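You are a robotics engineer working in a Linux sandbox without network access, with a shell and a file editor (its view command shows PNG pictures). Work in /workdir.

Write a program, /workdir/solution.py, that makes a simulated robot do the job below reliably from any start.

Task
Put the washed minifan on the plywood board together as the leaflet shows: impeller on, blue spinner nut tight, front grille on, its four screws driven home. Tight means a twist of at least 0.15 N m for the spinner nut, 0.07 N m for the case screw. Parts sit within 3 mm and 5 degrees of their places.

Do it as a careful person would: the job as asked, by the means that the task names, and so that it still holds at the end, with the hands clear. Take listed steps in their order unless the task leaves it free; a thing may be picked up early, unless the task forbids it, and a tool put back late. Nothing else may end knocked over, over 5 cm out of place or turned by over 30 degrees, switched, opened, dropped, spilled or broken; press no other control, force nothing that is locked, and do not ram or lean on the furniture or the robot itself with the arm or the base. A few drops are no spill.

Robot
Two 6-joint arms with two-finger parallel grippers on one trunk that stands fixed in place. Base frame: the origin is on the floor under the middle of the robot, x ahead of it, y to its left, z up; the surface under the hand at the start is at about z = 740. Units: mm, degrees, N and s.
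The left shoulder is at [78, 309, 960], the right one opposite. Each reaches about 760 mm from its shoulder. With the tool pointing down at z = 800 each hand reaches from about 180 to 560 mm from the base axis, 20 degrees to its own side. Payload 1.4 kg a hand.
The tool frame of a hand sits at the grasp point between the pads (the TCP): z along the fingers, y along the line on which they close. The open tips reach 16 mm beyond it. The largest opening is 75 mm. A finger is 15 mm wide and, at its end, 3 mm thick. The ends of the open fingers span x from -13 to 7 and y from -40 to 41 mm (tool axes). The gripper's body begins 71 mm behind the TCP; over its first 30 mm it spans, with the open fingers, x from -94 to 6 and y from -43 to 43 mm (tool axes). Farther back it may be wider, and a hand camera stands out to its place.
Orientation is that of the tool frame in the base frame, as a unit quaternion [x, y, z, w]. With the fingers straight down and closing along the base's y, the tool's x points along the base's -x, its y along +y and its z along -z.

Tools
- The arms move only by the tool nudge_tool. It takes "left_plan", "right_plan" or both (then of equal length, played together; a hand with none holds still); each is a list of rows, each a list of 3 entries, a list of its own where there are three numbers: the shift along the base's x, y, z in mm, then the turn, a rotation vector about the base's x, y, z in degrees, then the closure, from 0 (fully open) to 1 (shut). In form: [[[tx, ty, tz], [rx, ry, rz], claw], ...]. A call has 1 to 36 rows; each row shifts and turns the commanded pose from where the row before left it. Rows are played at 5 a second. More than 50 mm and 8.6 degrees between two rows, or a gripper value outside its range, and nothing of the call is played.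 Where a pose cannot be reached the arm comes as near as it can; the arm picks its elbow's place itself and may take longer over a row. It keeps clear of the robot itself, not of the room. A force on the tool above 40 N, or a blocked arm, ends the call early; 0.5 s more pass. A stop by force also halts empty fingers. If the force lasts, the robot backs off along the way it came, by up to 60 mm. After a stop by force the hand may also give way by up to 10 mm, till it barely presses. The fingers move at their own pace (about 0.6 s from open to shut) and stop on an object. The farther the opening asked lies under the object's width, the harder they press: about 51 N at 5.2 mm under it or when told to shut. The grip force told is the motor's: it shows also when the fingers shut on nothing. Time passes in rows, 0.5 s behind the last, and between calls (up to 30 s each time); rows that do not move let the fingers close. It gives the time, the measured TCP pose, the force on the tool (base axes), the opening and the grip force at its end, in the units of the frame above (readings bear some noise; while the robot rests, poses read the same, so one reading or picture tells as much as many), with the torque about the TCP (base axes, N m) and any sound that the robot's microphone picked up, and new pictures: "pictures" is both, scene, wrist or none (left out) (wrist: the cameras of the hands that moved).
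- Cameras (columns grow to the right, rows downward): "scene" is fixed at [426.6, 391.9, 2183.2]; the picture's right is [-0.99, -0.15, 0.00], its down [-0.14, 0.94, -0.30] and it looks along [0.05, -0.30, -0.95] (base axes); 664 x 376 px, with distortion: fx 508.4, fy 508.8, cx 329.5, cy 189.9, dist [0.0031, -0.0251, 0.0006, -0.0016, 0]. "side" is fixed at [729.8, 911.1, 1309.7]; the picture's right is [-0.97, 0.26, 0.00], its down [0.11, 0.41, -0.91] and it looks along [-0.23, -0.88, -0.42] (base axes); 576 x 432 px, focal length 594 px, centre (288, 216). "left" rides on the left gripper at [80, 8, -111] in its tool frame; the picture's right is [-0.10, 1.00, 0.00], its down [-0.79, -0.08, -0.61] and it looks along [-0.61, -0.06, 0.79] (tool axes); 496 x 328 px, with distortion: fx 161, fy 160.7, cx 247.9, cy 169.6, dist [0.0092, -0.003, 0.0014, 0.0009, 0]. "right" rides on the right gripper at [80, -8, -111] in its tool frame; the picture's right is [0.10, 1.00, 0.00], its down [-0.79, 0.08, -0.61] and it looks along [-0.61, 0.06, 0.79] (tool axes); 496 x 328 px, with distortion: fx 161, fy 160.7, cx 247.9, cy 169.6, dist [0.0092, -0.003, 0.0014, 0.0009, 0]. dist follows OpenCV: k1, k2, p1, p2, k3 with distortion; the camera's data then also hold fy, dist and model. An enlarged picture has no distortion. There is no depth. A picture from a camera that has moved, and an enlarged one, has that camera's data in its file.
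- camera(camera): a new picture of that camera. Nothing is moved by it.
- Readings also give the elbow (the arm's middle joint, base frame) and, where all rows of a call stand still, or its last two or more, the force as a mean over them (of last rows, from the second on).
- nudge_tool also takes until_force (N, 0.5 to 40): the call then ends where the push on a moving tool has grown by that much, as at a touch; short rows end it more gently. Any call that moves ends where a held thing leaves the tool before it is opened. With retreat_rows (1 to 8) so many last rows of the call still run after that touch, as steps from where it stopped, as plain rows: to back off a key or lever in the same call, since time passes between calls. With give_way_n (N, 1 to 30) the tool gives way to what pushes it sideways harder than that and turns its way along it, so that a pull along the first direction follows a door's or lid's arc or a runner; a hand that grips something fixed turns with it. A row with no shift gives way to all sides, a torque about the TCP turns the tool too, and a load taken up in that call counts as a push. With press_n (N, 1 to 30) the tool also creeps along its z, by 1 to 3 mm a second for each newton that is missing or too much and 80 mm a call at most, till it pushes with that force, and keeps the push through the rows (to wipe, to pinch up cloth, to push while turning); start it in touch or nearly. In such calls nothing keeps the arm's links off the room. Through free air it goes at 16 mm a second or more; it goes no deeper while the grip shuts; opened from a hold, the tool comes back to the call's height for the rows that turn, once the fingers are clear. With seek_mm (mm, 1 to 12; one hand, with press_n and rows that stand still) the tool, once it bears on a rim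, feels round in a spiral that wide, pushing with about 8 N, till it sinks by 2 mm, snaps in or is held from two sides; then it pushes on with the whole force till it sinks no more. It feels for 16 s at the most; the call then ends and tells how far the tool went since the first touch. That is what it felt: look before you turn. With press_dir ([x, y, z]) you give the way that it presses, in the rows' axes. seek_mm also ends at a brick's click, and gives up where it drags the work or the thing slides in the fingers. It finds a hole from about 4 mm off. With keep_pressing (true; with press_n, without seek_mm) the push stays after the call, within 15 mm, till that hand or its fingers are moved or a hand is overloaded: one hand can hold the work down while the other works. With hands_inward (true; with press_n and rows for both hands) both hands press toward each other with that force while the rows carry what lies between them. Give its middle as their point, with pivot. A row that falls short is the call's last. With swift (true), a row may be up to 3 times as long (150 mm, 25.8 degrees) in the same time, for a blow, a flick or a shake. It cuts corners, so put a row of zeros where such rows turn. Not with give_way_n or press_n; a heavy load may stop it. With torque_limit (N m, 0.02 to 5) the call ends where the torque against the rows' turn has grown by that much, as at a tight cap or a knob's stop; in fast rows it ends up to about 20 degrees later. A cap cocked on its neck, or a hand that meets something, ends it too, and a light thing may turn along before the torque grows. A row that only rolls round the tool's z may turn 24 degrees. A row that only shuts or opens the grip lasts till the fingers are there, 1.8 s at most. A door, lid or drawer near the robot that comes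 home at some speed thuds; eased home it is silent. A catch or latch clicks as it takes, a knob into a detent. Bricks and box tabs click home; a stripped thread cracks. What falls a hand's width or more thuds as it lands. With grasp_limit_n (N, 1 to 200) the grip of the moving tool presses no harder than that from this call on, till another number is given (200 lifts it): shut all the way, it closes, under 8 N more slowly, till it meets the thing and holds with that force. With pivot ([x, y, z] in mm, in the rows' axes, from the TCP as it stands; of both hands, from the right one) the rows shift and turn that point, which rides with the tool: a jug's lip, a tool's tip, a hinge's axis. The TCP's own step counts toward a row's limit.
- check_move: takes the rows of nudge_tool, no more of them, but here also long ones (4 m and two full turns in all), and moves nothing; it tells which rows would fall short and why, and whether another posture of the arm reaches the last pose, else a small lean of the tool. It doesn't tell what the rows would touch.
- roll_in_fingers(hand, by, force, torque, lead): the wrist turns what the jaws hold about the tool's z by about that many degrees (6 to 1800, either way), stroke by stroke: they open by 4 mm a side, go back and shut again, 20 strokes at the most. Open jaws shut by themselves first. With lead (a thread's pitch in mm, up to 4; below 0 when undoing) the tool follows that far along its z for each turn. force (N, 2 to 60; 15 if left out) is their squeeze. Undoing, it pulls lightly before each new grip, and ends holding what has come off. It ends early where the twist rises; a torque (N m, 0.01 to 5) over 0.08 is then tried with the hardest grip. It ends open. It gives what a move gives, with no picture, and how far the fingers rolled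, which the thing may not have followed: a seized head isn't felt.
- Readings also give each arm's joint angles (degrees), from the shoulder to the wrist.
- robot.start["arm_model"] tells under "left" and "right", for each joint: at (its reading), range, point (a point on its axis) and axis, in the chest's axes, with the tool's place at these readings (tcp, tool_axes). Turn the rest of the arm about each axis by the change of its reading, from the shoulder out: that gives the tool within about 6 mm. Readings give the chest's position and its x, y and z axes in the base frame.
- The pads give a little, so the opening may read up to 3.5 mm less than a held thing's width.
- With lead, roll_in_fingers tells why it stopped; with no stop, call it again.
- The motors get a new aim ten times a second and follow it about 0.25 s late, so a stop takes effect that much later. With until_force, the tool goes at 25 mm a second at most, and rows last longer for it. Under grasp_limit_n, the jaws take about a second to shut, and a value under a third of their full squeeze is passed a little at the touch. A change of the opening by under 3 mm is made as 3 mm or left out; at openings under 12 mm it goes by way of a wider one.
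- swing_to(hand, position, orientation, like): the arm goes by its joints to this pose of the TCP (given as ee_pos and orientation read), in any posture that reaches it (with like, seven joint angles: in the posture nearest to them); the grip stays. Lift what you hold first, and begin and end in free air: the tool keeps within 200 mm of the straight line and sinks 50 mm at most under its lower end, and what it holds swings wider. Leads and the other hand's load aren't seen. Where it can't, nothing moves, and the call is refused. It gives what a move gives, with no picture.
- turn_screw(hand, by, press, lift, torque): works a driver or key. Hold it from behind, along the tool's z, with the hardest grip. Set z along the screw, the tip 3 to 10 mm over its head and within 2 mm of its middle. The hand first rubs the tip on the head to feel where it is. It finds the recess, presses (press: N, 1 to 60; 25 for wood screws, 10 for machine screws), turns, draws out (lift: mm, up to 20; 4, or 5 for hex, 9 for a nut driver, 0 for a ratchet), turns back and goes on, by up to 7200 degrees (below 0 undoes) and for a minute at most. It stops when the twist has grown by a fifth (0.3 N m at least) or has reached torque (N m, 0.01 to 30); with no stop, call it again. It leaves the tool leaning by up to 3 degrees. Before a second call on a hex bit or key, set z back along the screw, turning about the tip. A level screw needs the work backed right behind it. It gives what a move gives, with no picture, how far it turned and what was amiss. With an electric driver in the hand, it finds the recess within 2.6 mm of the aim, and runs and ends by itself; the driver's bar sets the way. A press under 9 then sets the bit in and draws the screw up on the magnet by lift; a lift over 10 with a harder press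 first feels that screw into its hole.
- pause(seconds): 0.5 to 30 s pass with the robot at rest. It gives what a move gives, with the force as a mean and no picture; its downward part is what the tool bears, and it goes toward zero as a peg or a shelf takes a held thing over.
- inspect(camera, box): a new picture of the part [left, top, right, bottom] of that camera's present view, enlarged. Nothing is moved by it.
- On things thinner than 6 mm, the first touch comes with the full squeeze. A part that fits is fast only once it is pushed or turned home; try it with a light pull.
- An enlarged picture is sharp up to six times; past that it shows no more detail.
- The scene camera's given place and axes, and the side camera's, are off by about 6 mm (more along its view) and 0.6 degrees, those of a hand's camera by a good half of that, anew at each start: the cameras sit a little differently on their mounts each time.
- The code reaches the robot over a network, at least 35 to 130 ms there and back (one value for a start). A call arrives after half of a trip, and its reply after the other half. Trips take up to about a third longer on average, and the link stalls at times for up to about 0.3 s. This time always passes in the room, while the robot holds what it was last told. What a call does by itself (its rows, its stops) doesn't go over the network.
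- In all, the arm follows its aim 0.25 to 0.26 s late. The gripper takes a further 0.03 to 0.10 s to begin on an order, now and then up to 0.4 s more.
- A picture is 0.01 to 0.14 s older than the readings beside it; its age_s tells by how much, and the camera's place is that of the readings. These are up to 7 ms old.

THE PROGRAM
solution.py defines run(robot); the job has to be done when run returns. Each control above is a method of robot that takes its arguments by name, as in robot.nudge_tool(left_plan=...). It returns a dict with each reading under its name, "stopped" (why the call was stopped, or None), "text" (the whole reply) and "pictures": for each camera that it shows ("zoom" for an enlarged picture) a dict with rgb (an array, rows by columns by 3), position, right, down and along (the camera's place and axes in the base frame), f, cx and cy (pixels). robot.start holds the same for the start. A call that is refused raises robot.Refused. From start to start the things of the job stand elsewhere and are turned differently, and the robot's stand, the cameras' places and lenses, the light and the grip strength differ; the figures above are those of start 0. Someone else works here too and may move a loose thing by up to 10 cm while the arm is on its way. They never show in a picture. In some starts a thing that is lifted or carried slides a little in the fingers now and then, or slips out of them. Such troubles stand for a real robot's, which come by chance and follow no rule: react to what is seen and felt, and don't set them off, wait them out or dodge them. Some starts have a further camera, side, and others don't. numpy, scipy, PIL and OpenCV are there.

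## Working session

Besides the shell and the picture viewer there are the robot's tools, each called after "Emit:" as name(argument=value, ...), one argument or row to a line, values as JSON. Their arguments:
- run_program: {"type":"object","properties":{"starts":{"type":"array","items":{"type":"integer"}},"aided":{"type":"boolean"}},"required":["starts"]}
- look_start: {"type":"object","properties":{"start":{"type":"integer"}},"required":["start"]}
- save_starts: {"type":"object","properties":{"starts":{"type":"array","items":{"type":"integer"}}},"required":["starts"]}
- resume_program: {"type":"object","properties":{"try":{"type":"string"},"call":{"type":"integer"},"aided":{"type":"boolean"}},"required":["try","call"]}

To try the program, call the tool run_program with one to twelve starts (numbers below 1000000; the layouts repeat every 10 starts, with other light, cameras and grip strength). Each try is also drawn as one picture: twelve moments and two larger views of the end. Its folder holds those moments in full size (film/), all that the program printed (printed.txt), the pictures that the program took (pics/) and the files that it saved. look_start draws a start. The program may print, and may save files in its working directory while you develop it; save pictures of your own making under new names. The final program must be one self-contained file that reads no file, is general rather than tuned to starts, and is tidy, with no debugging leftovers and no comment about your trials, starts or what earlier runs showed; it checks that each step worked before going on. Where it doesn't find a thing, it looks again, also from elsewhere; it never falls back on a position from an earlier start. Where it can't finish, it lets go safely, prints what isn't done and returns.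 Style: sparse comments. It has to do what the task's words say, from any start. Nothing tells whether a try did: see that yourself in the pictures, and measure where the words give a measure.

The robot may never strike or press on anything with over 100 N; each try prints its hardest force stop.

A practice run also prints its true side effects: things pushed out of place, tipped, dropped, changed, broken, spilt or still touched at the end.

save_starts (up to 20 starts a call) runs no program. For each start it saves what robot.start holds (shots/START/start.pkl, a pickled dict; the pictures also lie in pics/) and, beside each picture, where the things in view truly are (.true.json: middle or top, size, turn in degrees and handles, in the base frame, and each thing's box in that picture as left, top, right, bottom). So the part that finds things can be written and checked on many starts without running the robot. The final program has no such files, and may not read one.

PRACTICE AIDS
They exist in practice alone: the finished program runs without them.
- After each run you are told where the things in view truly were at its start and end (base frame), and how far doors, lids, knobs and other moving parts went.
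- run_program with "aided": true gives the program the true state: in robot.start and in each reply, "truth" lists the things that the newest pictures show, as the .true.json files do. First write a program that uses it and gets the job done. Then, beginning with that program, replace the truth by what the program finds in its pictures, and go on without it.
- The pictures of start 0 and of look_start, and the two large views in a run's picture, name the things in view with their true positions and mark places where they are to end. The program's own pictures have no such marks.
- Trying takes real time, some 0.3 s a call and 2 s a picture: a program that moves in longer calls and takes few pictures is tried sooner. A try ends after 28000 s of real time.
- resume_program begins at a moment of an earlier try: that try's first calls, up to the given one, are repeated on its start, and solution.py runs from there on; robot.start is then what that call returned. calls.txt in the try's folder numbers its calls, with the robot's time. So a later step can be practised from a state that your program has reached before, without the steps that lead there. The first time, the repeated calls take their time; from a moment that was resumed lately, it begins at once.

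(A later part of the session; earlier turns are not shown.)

```bash
cd /workdir; ls; wc -l src/*.py dev/hooks.py dev/prep.py dev/e19.py; cat dev/e19.py dev/prep.py dev/hooks.py dev/lg.py
```

```text
__pycache__
dev
pics
runs
shots
solution.py
src
start0
v
   93 src/a_geom.py
  256 src/b_vision.py
  135 src/c_parts.py
  244 src/d_arm.py
  149 src/e_board.py
  161 src/f_loose.py
   63 src/g_fan.py
   75 src/h_screws.py
   73 dev/hooks.py
   10 dev/prep.py
   12 dev/e19.py
 1271 total
def run(robot):
    robot=Spy(robot); L,R,home=prepare(robot)
    put_impeller(R); tell(robot,'fan impeller'); R.park(); checkpoint(robot,'imp',(L,R),home=home)
    put_nut(L); log('nut sits',sits(L,NUT,NUT_SEAT)); tell(robot,'fan impeller','spinner nut'); checkpoint(robot,'nut',(L,R),home=home)
    put_grille(L); b=L.board; log('grille',offset(b,inspect_fan(L,grille))); tell(robot,'front grille','motor cage'); L.park(); checkpoint(robot,'grille',(L,R),home=home)
    h=R; inspect_fan(h,grille); full=[0,1,2,3]
    for hole in sorted(HOLES,key=lambda p:-norm(at(h.board,p)-h.base)):
        try: log('HOLE',hole); put_screw(h,full,hole); snap(h,'in_%d'%len(full),at(h.board,hole+12*Z),20); tell(robot,'case screw','front grille')
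        except Failed as e: log('FAILED',e)
    checkpoint(robot,'screws',(L,R),home=home)
    load=take_driver(h); log('held',load.held[:3,3],load.held[:3,2]); load.in_hand(); tell(robot,'cross screwdriver')
    checkpoint(robot,'driver',(L,R),home=home,held=load.held)
def prepare(robot):
    R,L=Hand(robot,'right'),Hand(robot,'left')
    L.park(); find_board(R); calibrate(R); log('board',R.board[:3,3],heading(R.board[:3,0]),R.bias,true_board(robot.last))
    L.expect_board(R.board,25,4)
    way=working_way(L,R); log('way',way); home=R.board
    D=slide_board(R,way if way is not None else np.array([180,-100,0.]))
    R.expect_board(R.board@D,12,4); inspect_fan(R); L.expect_board(R.board,15,3); log('again',working_way(L,R),R.board[:3,3],heading(R.board[:3,0]),true_board(robot.last))
    R.park(); calibrate(L); log('board',L.board[:3,3],heading(L.board[:3,0]),L.bias); L.park()
    checkpoint(robot,'ready',(L,R),home=home)
    return L,R,home


# ======== development only
import pickle, time, sys
np.set_printoptions(precision=2, suppress=True, linewidth=190)
_log = None; _n = [0]; _t0 = time.time()
def log(*a):
    global _log
    _log = _log or open('log.txt', 'w')
    print(*a, file=_log, flush=True)
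class Spy:
    def __init__(s, r): s.r = r; s.n = 0; s.last = r.start
    def __getattr__(s, k):
        f = getattr(s.r, k)
        if not callable(f) or k == 'Refused': return f
        def g(**kw):
            o = f(**kw); s.n += 1; s.last = o; return o
        return g
def truth(o):
    th = {}
    for t in o.get('truth', []): th.setdefault(t['name'], []).append(t)
    return th
_move = Hand.move
def _lmove(s, *a, **k):
    r = _move(s, *a, **k); o = s.reply; b = inv(s.board) @ s.pose
    log('#%d %s t%.1f %s at' % (s.robot.n, sys._getframe(1).f_code.co_name, o['time'], s.side[0]), b[:3, 3], 'err', s.reading[:3, 3] - s.aim[:3, 3], rotvec(s.reading @ inv(s.aim)),
        'F', s.force, 'M', o[s.side + '_moment'], 'gap', s.gap, o[s.side + '_grasp_force'], r or '', note(o))
    return r
Hand.move = _lmove
_fit = Fit.__init__
def _lfit(s, shot, model, guess, doubt, tries=4):
    t = time.time(); _fit(s, shot, model, guess, doubt, tries); _n[0] += 1
    name = 'f%03d_%s' % (_n[0], model.__name__.strip('<>'))
    log('   ', name, 'score %.2f n %d' % (s.score, s.count), 'off', offset(guess, s.pose), '%.1fs' % (time.time() - t))
    pickle.dump(dict(rgb=cv2.imencode('.png', shot.rgb.astype(np.uint8))[1], free=cv2.imencode('.png', shot.free)[1], f=shot.f, centre=shot.centre, camera=shot.camera, guess=guess, doubt=doubt, tries=tries,
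                     pose=s.pose, score=s.score, information=s.information, meta=getattr(shot, 'meta', None), model=model.__name__, pixel=Edges(shot, model, s.pose).pixel), open(name + '.pkl', 'wb'))
Fit.__init__ = _lfit
def keep(shot, name):
    pickle.dump(dict(rgb=cv2.imencode('.png', shot.rgb.astype(np.uint8))[1], free=cv2.imencode('.png', shot.free)[1], f=shot.f, centre=shot.centre, camera=shot.camera, meta=getattr(shot, 'meta', None)), open(name + '.pkl', 'wb'))
STIFF = []
_take = Hand.take
def _ltake(s, o):
    _take(s, o)
    if hasattr(s, 'aim'):
        T = s.reading; J = slopes(lambda x: np.r_[forward(s.base, s.joints + x)[:3, 3] / 1000 * 57.296, rotvec(forward(s.base, s.joints + x) @ inv(T))], 6)
        STIFF.append(np.r_[inverse(s.base, s.aim) - s.joints, -J.T @ np.r_[s.force, o[s.side + '_moment']], s.joints]); np.save('stiff.npy', STIFF)
Hand.take = _ltake
def true_board(o):
    t = truth(o).get('fan board'); return t and (t[0]['centre'], t[0]['yaw'])
def note(o):
    return ' | '.join(l for l in o['text'].split('\n') if not l.startswith(('left_', 'right_', 'time:', 'chest', 'truth', 'left joints', 'right joints')) and l.strip())[:330]
import base64, zlib
def checkpoint(robot, name, hands, **more):
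    st = {h.side: {k: v for k, v in h.__dict__.items() if k not in ('robot', 'reply', 'wide', 'claw_')} for h in hands}
    for h in hands: st[h.side]['wide'] = (h.wide.f, h.wide.centre, h.wide.free.shape)
    pickle.dump(dict(call=robot.n, hands=st, more=more), open('ck_%s.pkl' % name, 'wb')); log('CHECKPOINT', name, robot.n)
def restore(robot):
    d = pickle.loads(base64.b64decode(STATE)); hs = []; robot.n = d['call']
    for side in ('left', 'right'):
        h = Hand.__new__(Hand); h.__dict__.update(d['hands'][side]); h.robot = robot; f, c, sh = h.wide
        h.wide = Shot(dict(rgb=np.zeros(sh + (3,)), f=f, cx=c[0], cy=c[1]), np.eye(4)); h.reply = robot.start; hs.append(h)
    return hs[0], hs[1], d['more']
def tell(robot, *names):
    for t in robot.last.get('truth', []):
        if t['name'] in names: log('      TRUE', t['name'], t['centre'], t['yaw'], t['tilt'], t['foot_top_z'])
def snap(hand, name, point, radius):
    s = hand.shot(point, radius); keep(s, name); return s
_shot = Hand.shot
def _lshot(s, *a, **k):
    r = _shot(s, *a, **k); o = s.robot.last; z = o['pictures']['zoom']
    r.meta = dict(side=s.side, base=s.base, joints=s.joints, bias=s.bias, mount=s.mount, board=s.board, gap=s.gap, aim=s.aim, q7=s.reply[s.side + '_joint angles'], nominal=Shot(z).camera, hand=s.pose)
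    return r
Hand.shot = _lshot
import sys,re
f=sys.argv[1]; f=f if f.endswith('.txt') else f'/workdir/runs/{f}/log.txt'
a=int(sys.argv[2]) if len(sys.argv)>2 else 0; b=int(sys.argv[3]) if len(sys.argv)>3 else 10**9
skip=sys.argv[4].split(',') if len(sys.argv)>4 else []
n=a if a==0 else -1
for l in open(f):
    m=re.match(r'#(\d+) (\S+)',l)
    if m: n=int(m[1])
    if a<=n<=b and not (m and (m[2] in skip or '#' in skip) and 'stopped' not in l and 'reach' not in l and 'sound' not in l):
        l=re.sub(r'\[ +','[',re.sub(r' +',' ',l.rstrip())); l=re.sub(r'(\d\.\d)\d+',r'\1',l) if m else l
        print(l[:260])
```

```bash
cd /workdir; cat src/a_geom.py src/b_vision.py
```

```text
import cv2
import numpy as np
from scipy.spatial.transform import Rotation

# Units: mm, degrees, N. A pose is a 4 x 4 matrix.
X, Y, Z = np.eye(3)


def norm(v):
    return float(np.linalg.norm(v))


def unit(v):
    return np.asarray(v, float) / np.linalg.norm(v, axis=-1, keepdims=True)


def rot(v):
    return cv2.Rodrigues(np.radians(np.asarray(v, float)))[0]


def rotvec(R):
    return np.degrees(Rotation.from_matrix(R[:3, :3]).as_rotvec())


def pose(p=(0, 0, 0), R=np.eye(3)):
    T = np.eye(4)
    T[:3, :3], T[:3, 3] = R, p
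    return T


def shift(x=0, y=0, z=0):
    return pose((x, y, z))


def spin(angle):
    return pose(R=rot(Z * angle))


def inv(T):
    return np.linalg.inv(T)


def at(T, points):
    return np.asarray(points, float) @ T[:3, :3].T + T[:3, 3]


def stepped(T, x):
    return T @ pose(x[:3], rot(x[3:]))


def swung(T, point, angle):
    """T turned round the upright through the point."""
    return pose(point, rot(Z * angle)) @ pose(-point) @ T


def offset(A, B):
    """The shift and turn, in the axes of A, that lead from A to B."""
    D = inv(A) @ B
    return np.r_[D[:3, 3], rotvec(D)]


def heading(v):
    return float(np.degrees(np.arctan2(v[1], v[0])))


def between(a, b):
    return float(np.degrees(np.arccos(np.clip(unit(a) @ unit(b), -1, 1))))


def wrap(angle, period=360):
    return (angle + period / 2) % period - period / 2


def slopes(function, n, step=0.01):
    """The Jacobian of a function of n numbers, at zero."""
    zero = function(np.zeros(n))
    return np.stack([(function(step * e) - zero) / step for e in np.eye(n)], -1)


def spread(*deviations):
    """A pose's covariance from deviations along and about its axes: two numbers, or six."""
    return np.diag(np.repeat(deviations, 6 // len(deviations)) ** 2.0)


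def carried(doubt, T):
    """The covariance of G @ T, given that of G."""
    slope = slopes(lambda x: offset(T, stepped(np.eye(4), x) @ T), 6)
    return slope @ doubt @ slope.T


def leaning(yaw, lean):
    """Tool axes with level jaws, the fingers leaning from straight down toward yaw."""
    return rot(Z * yaw) @ rot(-Y * lean) @ np.diag([-1.0, 1, -1])


# ---------------------------------------------------------------- pictures

TONES = {
    "light": lambda r, g, b: r + g + b + 40,
    "dark": lambda r, g, b: -(r + g + b + 40),
    "yellow": lambda r, g, b: np.maximum(np.minimum(r, g) - b, 0) + 15,
    "blue": lambda r, g, b: np.maximum(b - r + 20, 0) + 25,
    "orange": lambda r, g, b: np.maximum(r - 1.2 * g, 0) + 15,
    "white": lambda r, g, b: 100 * (b + 10) / (r + 10),
}


class Shot:
    """An undistorted picture with its camera's pose."""

    def __init__(self, picture, camera=None):
        self.rgb = np.asarray(picture["rgb"], np.float32)
        self.f, self.centre = picture["f"], np.array([picture["cx"], picture["cy"]])
        if camera is None:
            axes = np.column_stack([picture[k] for k in ("right", "down", "along")])
            camera = pose(picture["position"], Rotation.from_matrix(axes).as_matrix())
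        self.camera = camera
        self.free = np.ones(self.rgb.shape[:2], np.uint8)
        self.cache = {}

    def local(self, points):
        return (points - self.camera[:3, 3]) @ self.camera[:3, :3]

    def pixel(self, points):
        q = self.local(points)
        return self.centre + self.f * q[..., :2] / np.maximum(q[..., 2:], 1)

    def ray(self, pixel):
        d = (np.asarray(pixel, float) - self.centre) / self.f
        return np.concatenate([d, np.ones_like(d[..., :1])], -1) @ self.camera[:3, :3].T

    def on_plane(self, pixel, frame, z):
        """Where the pixel's ray meets the height z of frame, in that frame."""
        eye, d = at(inv(frame), self.camera[:3, 3]), self.ray(pixel) @ frame[:3, :3]
        return eye + d * (z - eye[2]) / d[..., 2:]

    def hide(self, points):
        hull = cv2.convexHull(np.clip(self.pixel(points), -3000, 3000).astype(np.int32))
        cv2.fillConvexPoly(self.free, hull, 0)

    def sees(self, pixel):
        u, v = np.round(pixel[..., 0]).astype(int), np.round(pixel[..., 1]).astype(int)
        h, w = self.free.shape
        return (u > 2) & (u < w - 3) & (v > 2) & (v < h - 3) & (self.free[v.clip(0, h - 1), u.clip(0, w - 1)] > 0)

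    def tone(self, name, blur=0.7):
        """A grey picture in which one kind of surface stands out."""
        if (name, blur) not in self.cache:
            self.cache[name, blur] = cv2.GaussianBlur(TONES[name](*np.moveaxis(self.rgb, 2, 0)), (0, 0), blur)
        return self.cache[name, blur]


class Ground:
    """A shot redrawn from straight above, at one height of a frame, 2 mm to a cell."""

    def __init__(self, shot, frame, z, half_x, half_y):
        x, y = np.meshgrid(np.arange(-half_x, half_x, 2.0), np.arange(-half_y, half_y, 2.0))
        self.points = np.dstack([x, y, np.full_like(x, z)])
        pixel = shot.pixel(at(frame, self.points))
        self.seen = shot.sees(pixel)
        self.r, self.g, self.b = np.moveaxis(sample(shot.rgb, pixel), 2, 0) + 1

    def yellow(self):
        return self.seen & (self.b < 0.45 * self.g) & (self.g > 0.72 * self.r) & (self.g > 50)

    def pale(self):
        """Less coloured than the wood round it."""
        return self.seen & (self.b / self.r > 1.22 * np.percentile((self.b / self.r)[self.seen], 45))

    def white(self):
        return self.pale() & (self.b < 1.25 * self.r) & (self.b > 0.8 * np.median(self.b[self.seen]))

    def black(self):
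        return self.pale() & (self.r < 0.6 * np.median(self.r[self.seen]))

    def blue(self):
        return self.seen & (self.b > 1.6 * self.r) & (self.b > 1.1 * self.g)

    def blobs(self, mask, area, bridge):
        """The middle and the heading of each patch of about this area, the likeliest first."""
        mask = cv2.morphologyEx(mask.astype(np.uint8), cv2.MORPH_OPEN, np.ones((2, 2), np.uint8))
        mask = cv2.morphologyEx(mask, cv2.MORPH_CLOSE, np.ones((bridge // 2 | 1,) * 2, np.uint8))
        _, labels, stats, _ = cv2.connectedComponentsWithStats(mask)
        misfit = abs(np.log(4 * stats[:, 4] / area))
        for k in (k for k in np.argsort(misfit) if k and misfit[k] < 0.9):
            points = self.points[labels == k]
            yield points.mean(0), heading(np.linalg.eigh(np.cov(points[:, :2].T))[1][:, 1])

    def peaks(self, mask, radius, count):
        """The places round which the mask is densest, each with the share of the disc that it fills."""
        disc = cv2.getStructuringElement(cv2.MORPH_ELLIPSE, (int(radius) | 1,) * 2).astype(np.float32)
        share = cv2.filter2D(mask.astype(np.float32), -1, disc / disc.sum(), borderType=cv2.BORDER_CONSTANT)
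        for _ in range(count):
            best = np.unravel_index(share.argmax(), share.shape)
            yield self.points[best], float(share[best])
            share[np.linalg.norm(self.points - self.points[best], axis=2) < 1.4 * radius] = 0


def sample(image, pixel):
    pixel = np.asarray(pixel, np.float32)
    flat = pixel.reshape(-1, pixel.shape[-2], 2)
    out = cv2.remap(image, flat[..., 0], flat[..., 1], cv2.INTER_LINEAR, borderMode=cv2.BORDER_REPLICATE)
    return out.reshape(pixel.shape[:-1] + image.shape[2:])


class Outline:
    """Points on a thing's edges. At each, its tone falls toward the direction out."""

    def __init__(self, eye):
        self.eye, self.parts = eye, []

    def add(self, points, along, out, tone, signed=True, weight=1.0, keep=None):
        shown = slice(None) if keep is None else keep(points)
        points, along, out = (np.broadcast_to(a, points.shape)[shown] for a in (points, along, out))
        n = len(points)
        self.parts.append((points, along, out, np.full(n, tone, "U8"), np.full(n, signed), np.full(n, weight)))

    def ring(self, centre, radius, n, tone, side=0, hole=False, slope=0.0, **how):
        """side: 1 for the half that faces the eye, -1 for the other half."""
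        a = (np.arange(n) + 0.5) * 2 * np.pi / n
        out = np.c_[np.cos(a), np.sin(a), 0 * a]
        points = np.asarray(centre, float) + radius * out
        shown = side * np.einsum("ij,ij->i", self.eye - points, out + slope * Z) >= 0
        self.add(points[shown], np.cross(Z, out[shown]), out[shown] * (-1 if hole else 1), tone, **how)

    def line(self, a, b, n, out, tone, **how):
        self.add(np.linspace(a, b, n), unit(np.subtract(b, a)), np.asarray(out, float), tone, **how)

    def flanks(self, centre, radius, z0, z1, n, tone, upper=None, **how):
        """The two side lines of an upright cylinder, or of a cone with another upper radius."""
        centre = np.array([centre[0], centre[1], 0.0])
        toward = (self.eye - centre) * (1, 1, 0)
        if norm(toward) > 1.2 * radius:
            for sign in (1, -1):
                out = rot(Z * sign * np.degrees(np.arccos(radius / norm(toward)))) @ unit(toward)
                self.line(centre + radius * out + z0 * Z, centre + (upper or radius) * out + z1 * Z, n, out, tone, **how)

    def band(self, z, radius, n, tone, out, **how):
        """The line between two colours round an upright cylinder, as far as it faces the eye."""
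        a = np.radians(heading(self.eye) + np.linspace(-55, 55, n // 2))
        radial = np.c_[np.cos(a), np.sin(a), 0 * a]
        self.add(radius * radial + z * Z, np.cross(Z, radial), out, tone, **how)


def in_sight(eye, points, centre, radius, z0, z1, inner=0.0):
    """Whether the lines from the eye to the points pass clear of an upright cylinder or tube."""
    heights = np.linspace(z0, z1, 6)[:, None]
    t = (heights - points[:, 2]) / (eye[2] - points[:, 2])
    r = np.linalg.norm(points[:, :2] + t[..., None] * (eye - points)[:, :2] - centre[:2], axis=2)
    return ~((t > 1e-4) & (r < radius) & (r >= inner)).any(0)


class Edges:
    """An outline as one shot shows it with the thing at a given pose."""

    def __init__(self, shot, model, T, margin=0):
        outline = Outline(at(inv(T), shot.camera[:3, 3]))
        model(outline)
        points, along, out, tone, signed, weight = (np.concatenate(a) for a in zip(*outline.parts))
        pixel = shot.pixel(at(T, points))
        tangent = shot.pixel(at(T, points + 0.1 * along)) - pixel + 1e-9
        normal = unit(tangent[:, ::-1] * (1, -1))
        normal *= np.sign(((shot.pixel(at(T, points + 0.1 * out)) - pixel) * normal).sum(1) + 1e-12)[:, None]
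        size = np.array(shot.free.shape[::-1])
        shown = (abs(pixel - size / 2) < size / 2 + margin).all(1) if margin else shot.sees(pixel)
        self.points, self.pixel, self.normal = points[shown], pixel[shown], normal[shown]
        self.tone, self.signed, self.weight = tone[shown], signed[shown], weight[shown]

    def fall(self, shot, pixel, span, blur):
        """How much the tone falls across each edge at pixel[edge, candidate]: as it is, and as a share of it."""
        inside, outside = np.ones((2,) + pixel.shape[:2], np.float32)
        for name in set(self.tone):
            k = self.tone == name
            image, step = shot.tone(name, blur), self.normal[k, None] * span
            inside[k], outside[k] = sample(image, pixel[k] - step), sample(image, pixel[k] + step)
        fall = np.where(self.signed[:, None], inside - outside, abs(inside - outside)) * shot.sees(pixel)
        return fall, 2 * fall / abs(inside + outside)

    def nearest(self, shot, reach):
        """The offset of the best edge along each normal, whether there is one, and its contrast."""
        s = np.arange(-reach - 1, reach + 1.01, 0.5)
        g, contrast = self.fall(shot, self.pixel[:, None] + self.normal[:, None] * s[:, None], 1.0, 0.7)
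        peak = (g[:, 1:-1] >= g[:, :-2]) & (g[:, 1:-1] > g[:, 2:]) & (contrast[:, 1:-1] > 0.03)
        merit = peak * np.tanh(contrast[:, 1:-1] / 0.25) * np.exp(-(s[1:-1] / reach) ** 2)
        k, i = merit.argmax(1) + 1, np.arange(len(g))
        a, b, c = g[i, k - 1], g[i, k], g[i, k + 1]
        return s[k] + 0.25 * (a - c) / np.minimum(a - 2 * b + c, -1e-6), merit.max(1) > 0, contrast[i, k]


class Fit:
    """The pose of an outline in a shot, from a guess and its covariance. score is the share of edges found."""

    def __init__(self, shot, model, guess, doubt, tries=4):
        self.shot, self.model, self.guess, self.doubt = shot, model, guess, doubt
        self.pose, self.score, self.merit, self.count = guess, 0.0, -np.inf, 0
        self.information = np.zeros((6, 6))
        for start in self.starts(tries):
            self.refine(start)

    def starts(self, tries):
        """Draws poses from the covariance and slides each over the picture."""
        shot, found = self.shot, []
        first = Edges(shot, self.model, self.guess, 40)
        if len(first.points) < 8:
            return []
        middle = first.points.mean(0)
        slope = slopes(lambda x: shot.pixel(at(stepped(self.guess, x), middle)), 6)
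        scatter = slope @ self.doubt @ slope.T + 0.5 * np.eye(2)
        gain = self.doubt @ slope.T @ np.linalg.inv(scatter)
        reach = 3 * np.sqrt(scatter.diagonal().max())
        blur = float(np.clip(np.ceil(reach / 20), 1, 3))
        line = np.arange(-min(reach // blur, 45), min(reach // blur, 45) + 1) * blur
        grid = np.stack(np.meshgrid(line, line), -1).reshape(-1, 2)
        far = (grid @ np.linalg.inv(scatter) * grid).sum(1)
        grid, far = grid[far < 10], far[far < 10]
        draws = np.random.default_rng(0).multivariate_normal(np.zeros(6), self.doubt, tries)
        draws[0] = 0
        for x in draws - draws @ slope.T @ gain.T:
            edges = Edges(shot, self.model, stepped(self.guess, x), 40)
            if len(edges.points) < 8:
                continue
            contrast = edges.fall(shot, edges.pixel[:, None] + grid, blur, blur)[1]
            merit = edges.weight @ np.tanh(contrast / 0.25) * np.exp(-far / 40)
            for _ in range(2):
                best = merit.argmax()
                found.append((merit[best], stepped(self.guess, x + gain @ grid[best])))
                merit[np.linalg.norm(grid - grid[best], axis=1) < 3 * blur] = -1e9
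        return [self.guess] + [T for _, T in sorted(found, key=lambda item: -item[0])[:2 + tries // 3]]

    def refine(self, T):
        shot, prior = self.shot, np.linalg.inv(self.doubt)
        for reach in (7, 6, 4.5, 3.5, 2.5, 2, 1.5):
            edges = Edges(shot, self.model, T)
            if len(edges.points) < 8:
                return
            away, found, contrast = edges.nearest(shot, reach)
            slope = slopes(lambda x: (shot.pixel(at(stepped(T, x), edges.points)) * edges.normal).sum(1), 6)
            x, noise = np.zeros(6), max(reach / 4, 0.5)
            before, link = offset(self.guess, T), slopes(lambda x: offset(self.guess, stepped(T, x)), 6)
            for _ in range(4):
                w = found * edges.weight / (1 + ((away - slope @ x) / noise) ** 2) / noise ** 2 / 3
                information = slope.T @ (w[:, None] * slope)
                x = np.linalg.solve(information + link.T @ prior @ link, slope.T @ (w * away) - link.T @ prior @ before)
            T = stepped(T, x)
        close = found * np.exp(-((away - slope @ x) / 1.2) ** 2) * edges.weight
        merit = close @ np.tanh(abs(contrast) / 0.15) - 0.5 * before @ prior @ before
        if merit > self.merit:
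            self.pose, self.merit, self.information = T, merit, information
            self.score, self.count = close.sum() / edges.weight.sum(), len(close)
```

```bash
cd /workdir; cat src/c_parts.py src/d_arm.py
```

```text
# ---------------------------------------------------------------- the parts
# Each part's frame has z up and its origin on the axis.

HOLES = 76.1 * np.array([[-1, 1, 0], [1, 1, 0], [1, -1, 0], [-1, -1, 0]])
HOLDERS = np.array([[174, -126, -70], [220, -126, -70], [174, -76, -70], [220, -76, -70.0]])
TABLE, BOARD, RIM_HEIGHT = 740.0, 14.0, 87.0
EAR, SCREW, HEAD, STANDING = 7.0, 18.5, 4.5, 11.6


def posts(o):
    """The board's posts and the bosses in them, in the cage's frame."""
    clear = lambda p: in_sight(o.eye, p, 0 * Z, 100, -60, 12)
    for hole in HOLES:
        o.flanks(hole, 16, -30, -80, 8, "dark", keep=clear)
        o.ring(hole - 85 * Z, 16, 16, "dark", side=1, keep=clear, weight=0.5)


def cage(o):
    """Origin at the height of the rim's top."""
    off_bosses = lambda p: np.linalg.norm(p[:, None, :2] - HOLES[:, :2], axis=2).min(1) > 18
    outside = lambda p: (np.hypot(p[:, 0], p[:, 1]) > 99) & in_sight(o.eye, p, 0 * Z, 93, -60, 0)
    o.ring((0, 0, 0), 80, 90, "yellow", side=1, hole=True)
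    o.ring((0, 0, 0), 80, 90, "light", side=-1, hole=True)
    o.ring((0, 0, 0), 92, 100, "yellow", side=-1, keep=off_bosses)
    o.ring((0, 0, 0), 92, 100, "light", side=1, keep=off_bosses)
    o.ring((0, 0, -8), 91, 60, "yellow", side=1, keep=off_bosses, weight=0.5)
    o.ring((0, 0, -8), 80, 50, "yellow", side=-1, hole=True, weight=0.5)
    for hole in HOLES:
        o.ring(hole - 0.6 * Z, 2.2, 8, "light", hole=True)
        o.ring(hole - 1.5 * Z, 12, 20, "yellow", side=-1, keep=outside)
        o.ring(hole - 1.5 * Z, 12, 20, "light", side=1, keep=outside, weight=0.5)
        o.flanks(hole, 12, -4, -14, 3, "yellow", keep=outside)
    posts(o)


def holders(o):
    """The pegs in which the screws stand, in the cage's frame."""
    for top in HOLDERS:
        o.flanks(top, 9, top[2] - 2, top[2] - 14, 6, "dark")
        o.ring(top - 17 * Z, 9, 20, "dark", side=1)
        o.ring(top, 9, 20, "dark", side=-1, keep=lambda p: in_sight(o.eye, p, top, 5.5, top[2] + 5, top[2] + 12))


def grille(o):
    """Origin in the face that rests on the cage's rim."""
    clear = lambda p: in_sight(o.eye, p, 0 * Z, 98, 5, 16) & (np.hypot(p[:, 0], p[:, 1]) > 101)
    past_knob = lambda p: in_sight(o.eye, p, 0 * Z, 23, 18, 35)
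    o.ring((0, 0, 17), 79.8, 90, "yellow", hole=True, keep=past_knob)
    o.ring((0, 0, 17), 94, 90, "yellow", keep=past_knob, signed=False, weight=0.5)
    o.ring((0, 0, 12), 99, 90, "yellow", side=1, slope=1, keep=past_knob, signed=False, weight=0.5)
    o.ring((0, 0, 34.3), 17, 24, "yellow", hole=True)
    o.ring((0, 0, 34.3), 4.7, 10, "blue")
    for hole in HOLES:
        o.ring(hole + (EAR - 1) * Z, 2.9, 10, "light", hole=True, side=-1, keep=clear)
        o.ring(hole + 5 * Z, 26, 36, "yellow", side=1, slope=1, keep=clear, signed=False)


def impeller(o):
    """Origin under the hub."""
    o.ring((0, 0, 30), 4.3, 24, "light", hole=True, weight=2)
    o.ring((0, 0, 28.5), 16, 40, "light", side=1, signed=False)
    o.ring((0, 0, 28.5), 16, 40, "light", side=-1, signed=False, weight=0.5)
    o.flanks(0 * Z, 16, 17, 27, 8, "light", signed=False, weight=0.5)


def nut(o):
    """Origin under the nut."""
    o.ring((0, 0, 19), 11.7, 36, "blue", side=-1, slope=-2)
    o.ring((0, 0, 19), 11.7, 36, "light", side=1, signed=False, weight=0.3)
    o.flanks(0 * Z, 13.5, 3, 13, 10, "blue")
    o.ring((0, 0, 2.2), 13.5, 36, "blue", side=1)


def head(o):
    """Origin in the middle of the top of a screw's head."""
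    o.ring((0, 0, 0), 2.85, 24, "light", hole=True)
    o.ring((0, 0, 0), 3.65, 24, "light", side=1)
    o.ring((0, 0, -1), 4.4, 24, "white", side=-1, weight=0.5)


def screw(o):
    head(o)
    o.flanks(0 * Z, 2.5, -7, 2 - SCREW, 12, "white")
    o.ring((0, 0, 1.3 - SCREW), 2.45, 16, "white", side=1)


def screw_in_holder(o):
    head(o)
    o.flanks(0 * Z, 2.5, -7.5, -10.5, 4, "white")
    o.flanks(0 * Z, 9, -14, -26, 10, "dark")
    o.ring((0, 0, -STANDING - 17), 9, 24, "dark", side=1)
    o.ring((0, 0, -STANDING), 9, 24, "dark", side=-1, keep=lambda p: in_sight(o.eye, p, 0 * Z, 5.5, -6, 1))


def driver_tip(o):
    """Origin in the tip, z toward the handle."""
    off_handle = lambda p: in_sight(o.eye, p, 0 * Z, 14, 103, 190)
    o.flanks(0 * Z, 2.9, 4, 13, 8, "dark", upper=3)
    o.band(14, 3, 8, "dark", Z)
    o.flanks(0 * Z, 3, 16, 98, 20, "light", signed=False, weight=0.5, keep=off_handle)
    o.flanks(0 * Z, 13.2, 106, 123, 8, "orange")
    o.band(126.2, 13, 24, "orange", Z)


def screwdriver(o):
    driver_tip(o)
    o.flanks(0 * Z, 13.8, 129, 148, 8, "dark", upper=16.6)
    o.flanks(0 * Z, 16.9, 152, 186, 8, "dark")
    o.flanks(0 * Z, 16.6, 191, 196, 4, "orange", upper=15.6)
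    o.band(189.5, 16, 24, "orange", -Z)


# A finger's edges as the hand's camera sees them: x, distance from the pad's plane, z (tool axes).
FINGER_BACK = np.array([[6, 3.15, 13], [6, 6, -3], [6, 7.4, -11], [6, 11.7, -22], [6, 18.75, -38]])
FINGER_FACE = np.array([[-4.6, -0.1, 15], [-18.2, 0.2, 2], [-26.7, 0.7, -8], [-38, 1.5, -20], [-53.8, 3, -34]])


def open_fingers(o):
    for sign in (1, -1):
        place = lambda p: (np.asarray(p) + (0, 37.5, 0)) * (1, sign, 1)
        for edge, out in ((FINGER_BACK, sign * Y), (FINGER_FACE, -sign * Y)):
            for a, b in zip(edge, edge[1:]):
                o.line(place(a + 0.1 * (b - a)), place(b + 0.1 * (a - b)), 8, out, "dark")
        o.line(place((3, -0.1, 15)), place((-3.7, -0.1, 15)), 6, -sign * Y, "dark")
        o.line(place((6, 1.1, 15.5)), place((6, 1.9, 15.5)), 4, Z, "dark")


def gripper_hulls(gap):
    """Convex pieces that cover the gripper, in tool axes."""
    tip = [[8, -1, 17], [8, 4, 17], [-6, -1, 17], [8, 9, -11], [8, -1, -11], [-31, -0.5, -11]]
    root = [[8, 9, -11], [8, -1, -11], [-31, -0.5, -11], [8, 30, -58], [8, 30, -72], [8, -1, -72], [-80, 2, -58]]
    body = [[x, y, z] for x in (-96, 14) for y in (-62, 62) for z in (-64, -110)]
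    return [(np.array(piece) + (0, gap / 2, 0)) * (1, sign, 1) for piece in (tip, root) for sign in (1, -1)] + [np.array(body)]


# ---------------------------------------------------------------- the arms
# Joints: turn, shoulder, elbow, wrist pitch, wrist side, roll.

SHOULDER, UPPER_ARM, FOREARM, WRIST, ELBOW_KINK = 20.0, 264.0, 252.2, 74.0, 13.76
WRIST_TO_TCP = np.array([44, 0, 166.3])
LOWEST = np.array([-148, -88, 2, -88, -88, -118])
HIGHEST = np.array([148, 118, 175, 88, 88, 118])
MID_REACH = np.array([0, 25, 110, 45, 0, 0])
OPEN, FINGER_CORNER = 75.0, np.array([6, 0, 15.5])
HAND_HULL = np.array([[x, y, z] for x, z, half in ((101, -119, 22), (88, -105, 22), (40, -120, 12), (6, -70, 50), (-105, -58, 50))
                      for y in (-half, 0, half)])


class Failed(Exception):
    pass


def forward(base, q):
    turn = rot(Z * q[0])
    upper, fore, wrist = (turn @ rot(Y * a) for a in (q[1], q[1] + q[2] - ELBOW_KINK, q[1] + q[2] + q[3]))
    R = wrist @ rot(-X * q[4]) @ rot(Z * q[5])
    links = SHOULDER * turn[:, 0] + UPPER_ARM * upper[:, 2] + FOREARM * fore[:, 2] + WRIST * wrist[:, 2]
    return pose(base + links + R @ WRIST_TO_TCP, R)


def inverse(base, T):
    w = at(T, -WRIST_TO_TCP) - base
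    turn = heading(w)
    w, R = w @ rot(Z * turn), rot(-Z * turn) @ T[:3, :3]
    pitch = heading((R[2, 2], R[0, 2])) % 360
    side = np.degrees(np.arcsin(R[1, 2]))
    r, _, h = w - WRIST * rot(Y * pitch)[:, 2] - SHOULDER * X
    bend = np.arccos(np.clip((r * r + h * h - UPPER_ARM ** 2 - FOREARM ** 2) / (2 * UPPER_ARM * FOREARM), -1, 1))
    shoulder = heading((h, r)) - heading((UPPER_ARM + FOREARM * np.cos(bend), FOREARM * np.sin(bend)))
    elbow = np.degrees(bend) + ELBOW_KINK
    roll = heading(rot(X * side) @ rot(-Y * pitch) @ R[:, 0])
    return np.array([turn, shoulder, elbow, pitch - shoulder - elbow, side, roll])


def joint_errors(q, bias):
    """How far the joints are from their readings q.

    bias holds six fixed offsets, which turn the tool but hardly shift it in mid reach, and the shift
    that is left there. Near full stretch the joints cannot make up for the offsets' whole shift.
    """
    q = np.r_[q[:2], max(q[2], ELBOW_KINK + 2), q[3:]]
    way = bias[6:] + (forward(0, MID_REACH) - forward(0, MID_REACH + bias[:6]))[:3, 3]
    made_up = 1000 * (inverse(0, pose(way / 1000) @ forward(0, q)) - q)
    return bias[:6] + made_up * 8 / max(abs(made_up).max(), 8)


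class Hand:
    """An arm with its gripper and camera.

    The joints' readings are off by some degrees. Each sight of the fan refines these errors and the
    board's pose (the cage's frame, x toward the screwdriver), and all poses here are corrected by them.
    """

    def __init__(self, robot, side):
        self.robot, self.side = robot, side
        start = robot.start
        self.base = np.add(start["chest position"], start["arm_model"][side]["point"][0] * (X + Y))
        self.bias, self.board, self.claw = np.zeros(9), shift(z=TABLE + BOARD + RIM_HEIGHT), 0.0
        self.doubt = np.diag(np.array([1, 1, 1, 4, 3, 4, 4, 4, 7, 300, 300, 1, 0.2, 0.2, 90]) ** 2)
        self.load = np.zeros((0, 3))
        self.take(start)
        self.aim = self.reading
        self.wide = Shot(start["pictures"][side])
        self.mount = inv(self.reading) @ self.wide.camera

    def take(self, reply):
        self.reply = reply
        R = Rotation.from_quat(reply[self.side + "_orientation"]).as_matrix()
        self.reading = pose(reply[self.side + "_ee_pos"], R)
        self.joints = inverse(self.base, self.reading)
        self.gap = reply[self.side + "_finger_gap"]
        self.force, self.twist = np.array(reply[self.side + "_ft_force"]), reply[self.side + "_moment"][2]

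    @property
    def pose(self):
        return self.true_pose(self.joints, self.bias)

    def true_pose(self, q, bias):
        return forward(self.base, q + joint_errors(q, bias))

    def angles(self, T):
        """What the joints read when the hand truly has this pose."""
        q = true = inverse(self.base, T)
        for _ in range(5):
            q = true - joint_errors(q, self.bias)
        return q

    def room(self, T):
        """The degrees that the nearest joint has left at this pose; a straight elbow counts as a limit."""
        q = self.angles(T)
        stretch = min(q[2], inverse(self.base, T)[2]) - ELBOW_KINK - 8
        return min((q - LOWEST).min(), (HIGHEST - q).min(), stretch)

    def toward(self, point):
        return heading(np.asarray(point) - self.base)

    def rows(self, goals, pace):
        rows, last = [], self.aim
        for goal in goals:
            aim = forward(self.base, self.angles(goal))
            way, turn = aim[:3, 3] - last[:3, 3], rotvec(aim @ inv(last))
            n = int(max(np.ceil(norm(way) / pace[0]), np.ceil(norm(turn) / pace[1]), 1))
            rows, last = rows + n * [[(way / n).tolist(), (turn / n).tolist(), self.claw]], aim
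        return rows, last

    def move(self, *goals, gap=None, pace=(30, 8), rest=0, **how):
        """Goes through the poses in straight lines. Returns why it was stopped, or None."""
        self.claw = self.claw if gap is None else 1 - gap / OPEN
        rows, self.aim = self.rows(goals, pace)
        rows += rest * [[[0, 0, 0], [0, 0, 0], self.claw]]
        for first in range(0, len(rows), 36):
            self.take(self.robot.nudge_tool(**{self.side + "_plan": rows[first:first + 36]}, **how))
            stopped = self.reply["stopped"] or ("out of reach" if "out of reach" in self.reply["text"] else None)
            if stopped:
                self.aim = self.reading
                return stopped
        return None

    def settle(self, goal, point=0 * Z, within=0.6):
        """Brings a point of the hand to its place in free air, although the joints lag."""
        for _ in range(5):
            miss = (at(self.pose, point) - at(goal, point)) * (1, 1, 0.5)
            if max(norm(miss), norm(offset(self.pose, goal)[3:])) < within or self.force[2] > 8:
                break
            self.aim = self.reading
            self.move(goal, pace=(10, 4))

    def can(self, *goals):
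        """Whether the arm can go through the poses without meeting its limits or the trunk."""
        if min(map(self.room, goals)) < 2:
            return False
        route = self.route(goals[0], 80)[:-1]
        rows, _ = self.rows(route[::len(route) // 15 + 1] + list(goals), (500, 120))
        return "fall short" not in self.robot.check_move(**{self.side + "_plan": rows[:36]})["text"]

    def clear(self, T):
        """Whether the gripper's body and the camera stay off the board and the fan at this pose."""
        p = at(inv(self.board) @ T, HAND_HULL)
        return (p[:, 2] > np.where(np.hypot(p[:, 0], p[:, 1]) < 135, 24, 10 - RIM_HEIGHT)).all()

    def shot(self, point=None, radius=0.0):
        """A picture of a ball round the point, or of the whole view, with the gripper masked."""
        self.wide.camera = self.pose @ self.mount
        size = np.array(self.wide.free.shape[::-1])
        middle, half = size / 2, size / 2
        if point is not None:
            depth = max(self.wide.local(point)[2], 30)
            half = size * np.clip(self.wide.f * radius * norm(self.wide.local(point)) / depth ** 2 / size[1], 1 / 12, 0.5)
            middle = np.clip(self.wide.pixel(point), half, size - half)
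        box = [int(round(a)) for a in np.r_[middle - half, middle + half]]
        shot = Shot(self.robot.inspect(camera=self.side, box=box)["pictures"]["zoom"], self.wide.camera)
        for hull in gripper_hulls(self.gap):
            shot.hide(at(self.pose, hull))
        return shot

    def viewpoint(self, point, distance, lean=0, aside=0):
        """A pose in reach, near this lean, from which the camera sees the point clear of the fingers."""
        for more in sorted(range(-40, 61, 5), key=abs):
            R = leaning(self.toward(point) + aside, lean + more)
            T = pose(point - R @ (self.mount[:3, 3] + distance * rot(-Y * 16)[:, 2]), R)
            if self.clear(T) and self.can(T):
                return T
        return None

    def raised(self, T, height):
        """T at least this high over the rim and with its load over all things, drawn in as far as the reach asks."""
        p = at(inv(self.board) @ T, np.vstack([HAND_HULL, self.load]))
        under = np.interp(np.hypot(p[:, 0], p[:, 1]), (140, 210), (42, -42)) - p[:, 2]
        T = shift(z=max(self.board[2, 3] + height - T[2, 3], under.max(), 0)) @ T
        for _ in range(15):
            if inverse(self.base, T)[2] < ELBOW_KINK + 15:
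                T = pose(10 * unit((self.base - T[:3, 3]) * (X + Y))) @ T
        return self.true_pose(np.clip(self.angles(T), LOWEST + 2, HIGHEST - 2), self.bias)

    def route(self, goal, height):
        a, b = (inverse(self.base, self.raised(T, height)) for T in (self.pose, goal))
        steps = np.linspace(a, b, int(abs(b - a).max() / (4 if len(self.load) else 15)) + 2)
        return [self.raised(forward(self.base, q), height) for q in steps] + [goal]

    def travel(self, goal, height=80, gap=None):
        """Up, across and down to the goal, through free air. Ends early if the load falls."""
        for more in (0, 60, 120):
            self.aim = self.reading
            stopped = self.move(*self.route(goal, height + more), gap=gap, rest=1)
            if not stopped or "left the tool" in stopped:
                return stopped or self.settle(goal, within=5)
            self.move(shift(40, 0, 20) @ self.pose)
        raise Failed(f"the {self.side} arm was stopped on its way: {stopped}")

    def relax(self):
        """Takes the load off the joints by aiming where they are."""
        self.move(self.pose)

    def park(self, height=170):
        yaw = np.sign(self.base[1]) * 30
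        self.travel(self.raised(pose((self.base + 300 * rot(Z * yaw)[:, 0]) * (X + Y), leaning(yaw, 10)), height))

    def seen_with(self, x, T):
        """Where T on the board would show if the offsets and the board's pose were off by x."""
        true = self.true_pose(self.joints, self.bias + x[:9])
        return self.pose @ inv(true) @ stepped(self.board, x[9:]) @ inv(self.board) @ T

    def doubt_of(self, T):
        slope = slopes(lambda x: offset(T, self.seen_with(x, T)), 15)
        return slope @ self.doubt @ slope.T + spread(1.5, 0.3)

    def learn(self, seen, information):
        """Takes in a sight of the board's frame."""
        noise = np.linalg.inv(information + 1e-4 * np.eye(6)) + spread(0.8, 0.15)
        misfit = lambda x: offset(seen, self.seen_with(x, self.board))
        x = np.zeros(15)
        for _ in range(4):
            slope = slopes(lambda dx: misfit(x + dx), 15)
            gain = self.doubt @ slope.T @ np.linalg.inv(slope @ self.doubt @ slope.T + noise)
            x = gain @ (slope @ x - misfit(x))
        self.bias, self.board = self.bias + x[:9], stepped(self.board, x[9:])
        self.doubt = self.doubt - gain @ slope @ self.doubt + np.diag(6 * [0.03 ** 2] + 3 * [0.2 ** 2] + 6 * [0])
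        self.doubt = (self.doubt + self.doubt.T) / 2

    def expect_board(self, board, shifted, turned):
        """Forgets where on the table the board lies, but for this guess."""
        self.board = board
        for k, deviation in ((9, shifted), (10, shifted), (14, turned)):
            self.doubt[k], self.doubt[:, k] = 0, 0
            self.doubt[k, k] = deviation ** 2

    def find_camera(self):
        """Corrects the camera's place on the hand by the open fingers, seen against a light ground."""
        fit = Fit(self.bare_shot(), open_fingers, self.pose, spread(3, 0.3), 8)
        if fit.score > 0.75:
            self.mount = inv(fit.pose) @ self.pose @ self.mount
        return fit.score > 0.75

    def bare_shot(self):
        shot = self.shot(at(self.pose, (0, 0, 0)), 38)
        shot.free[:] = 1
        return shot
```

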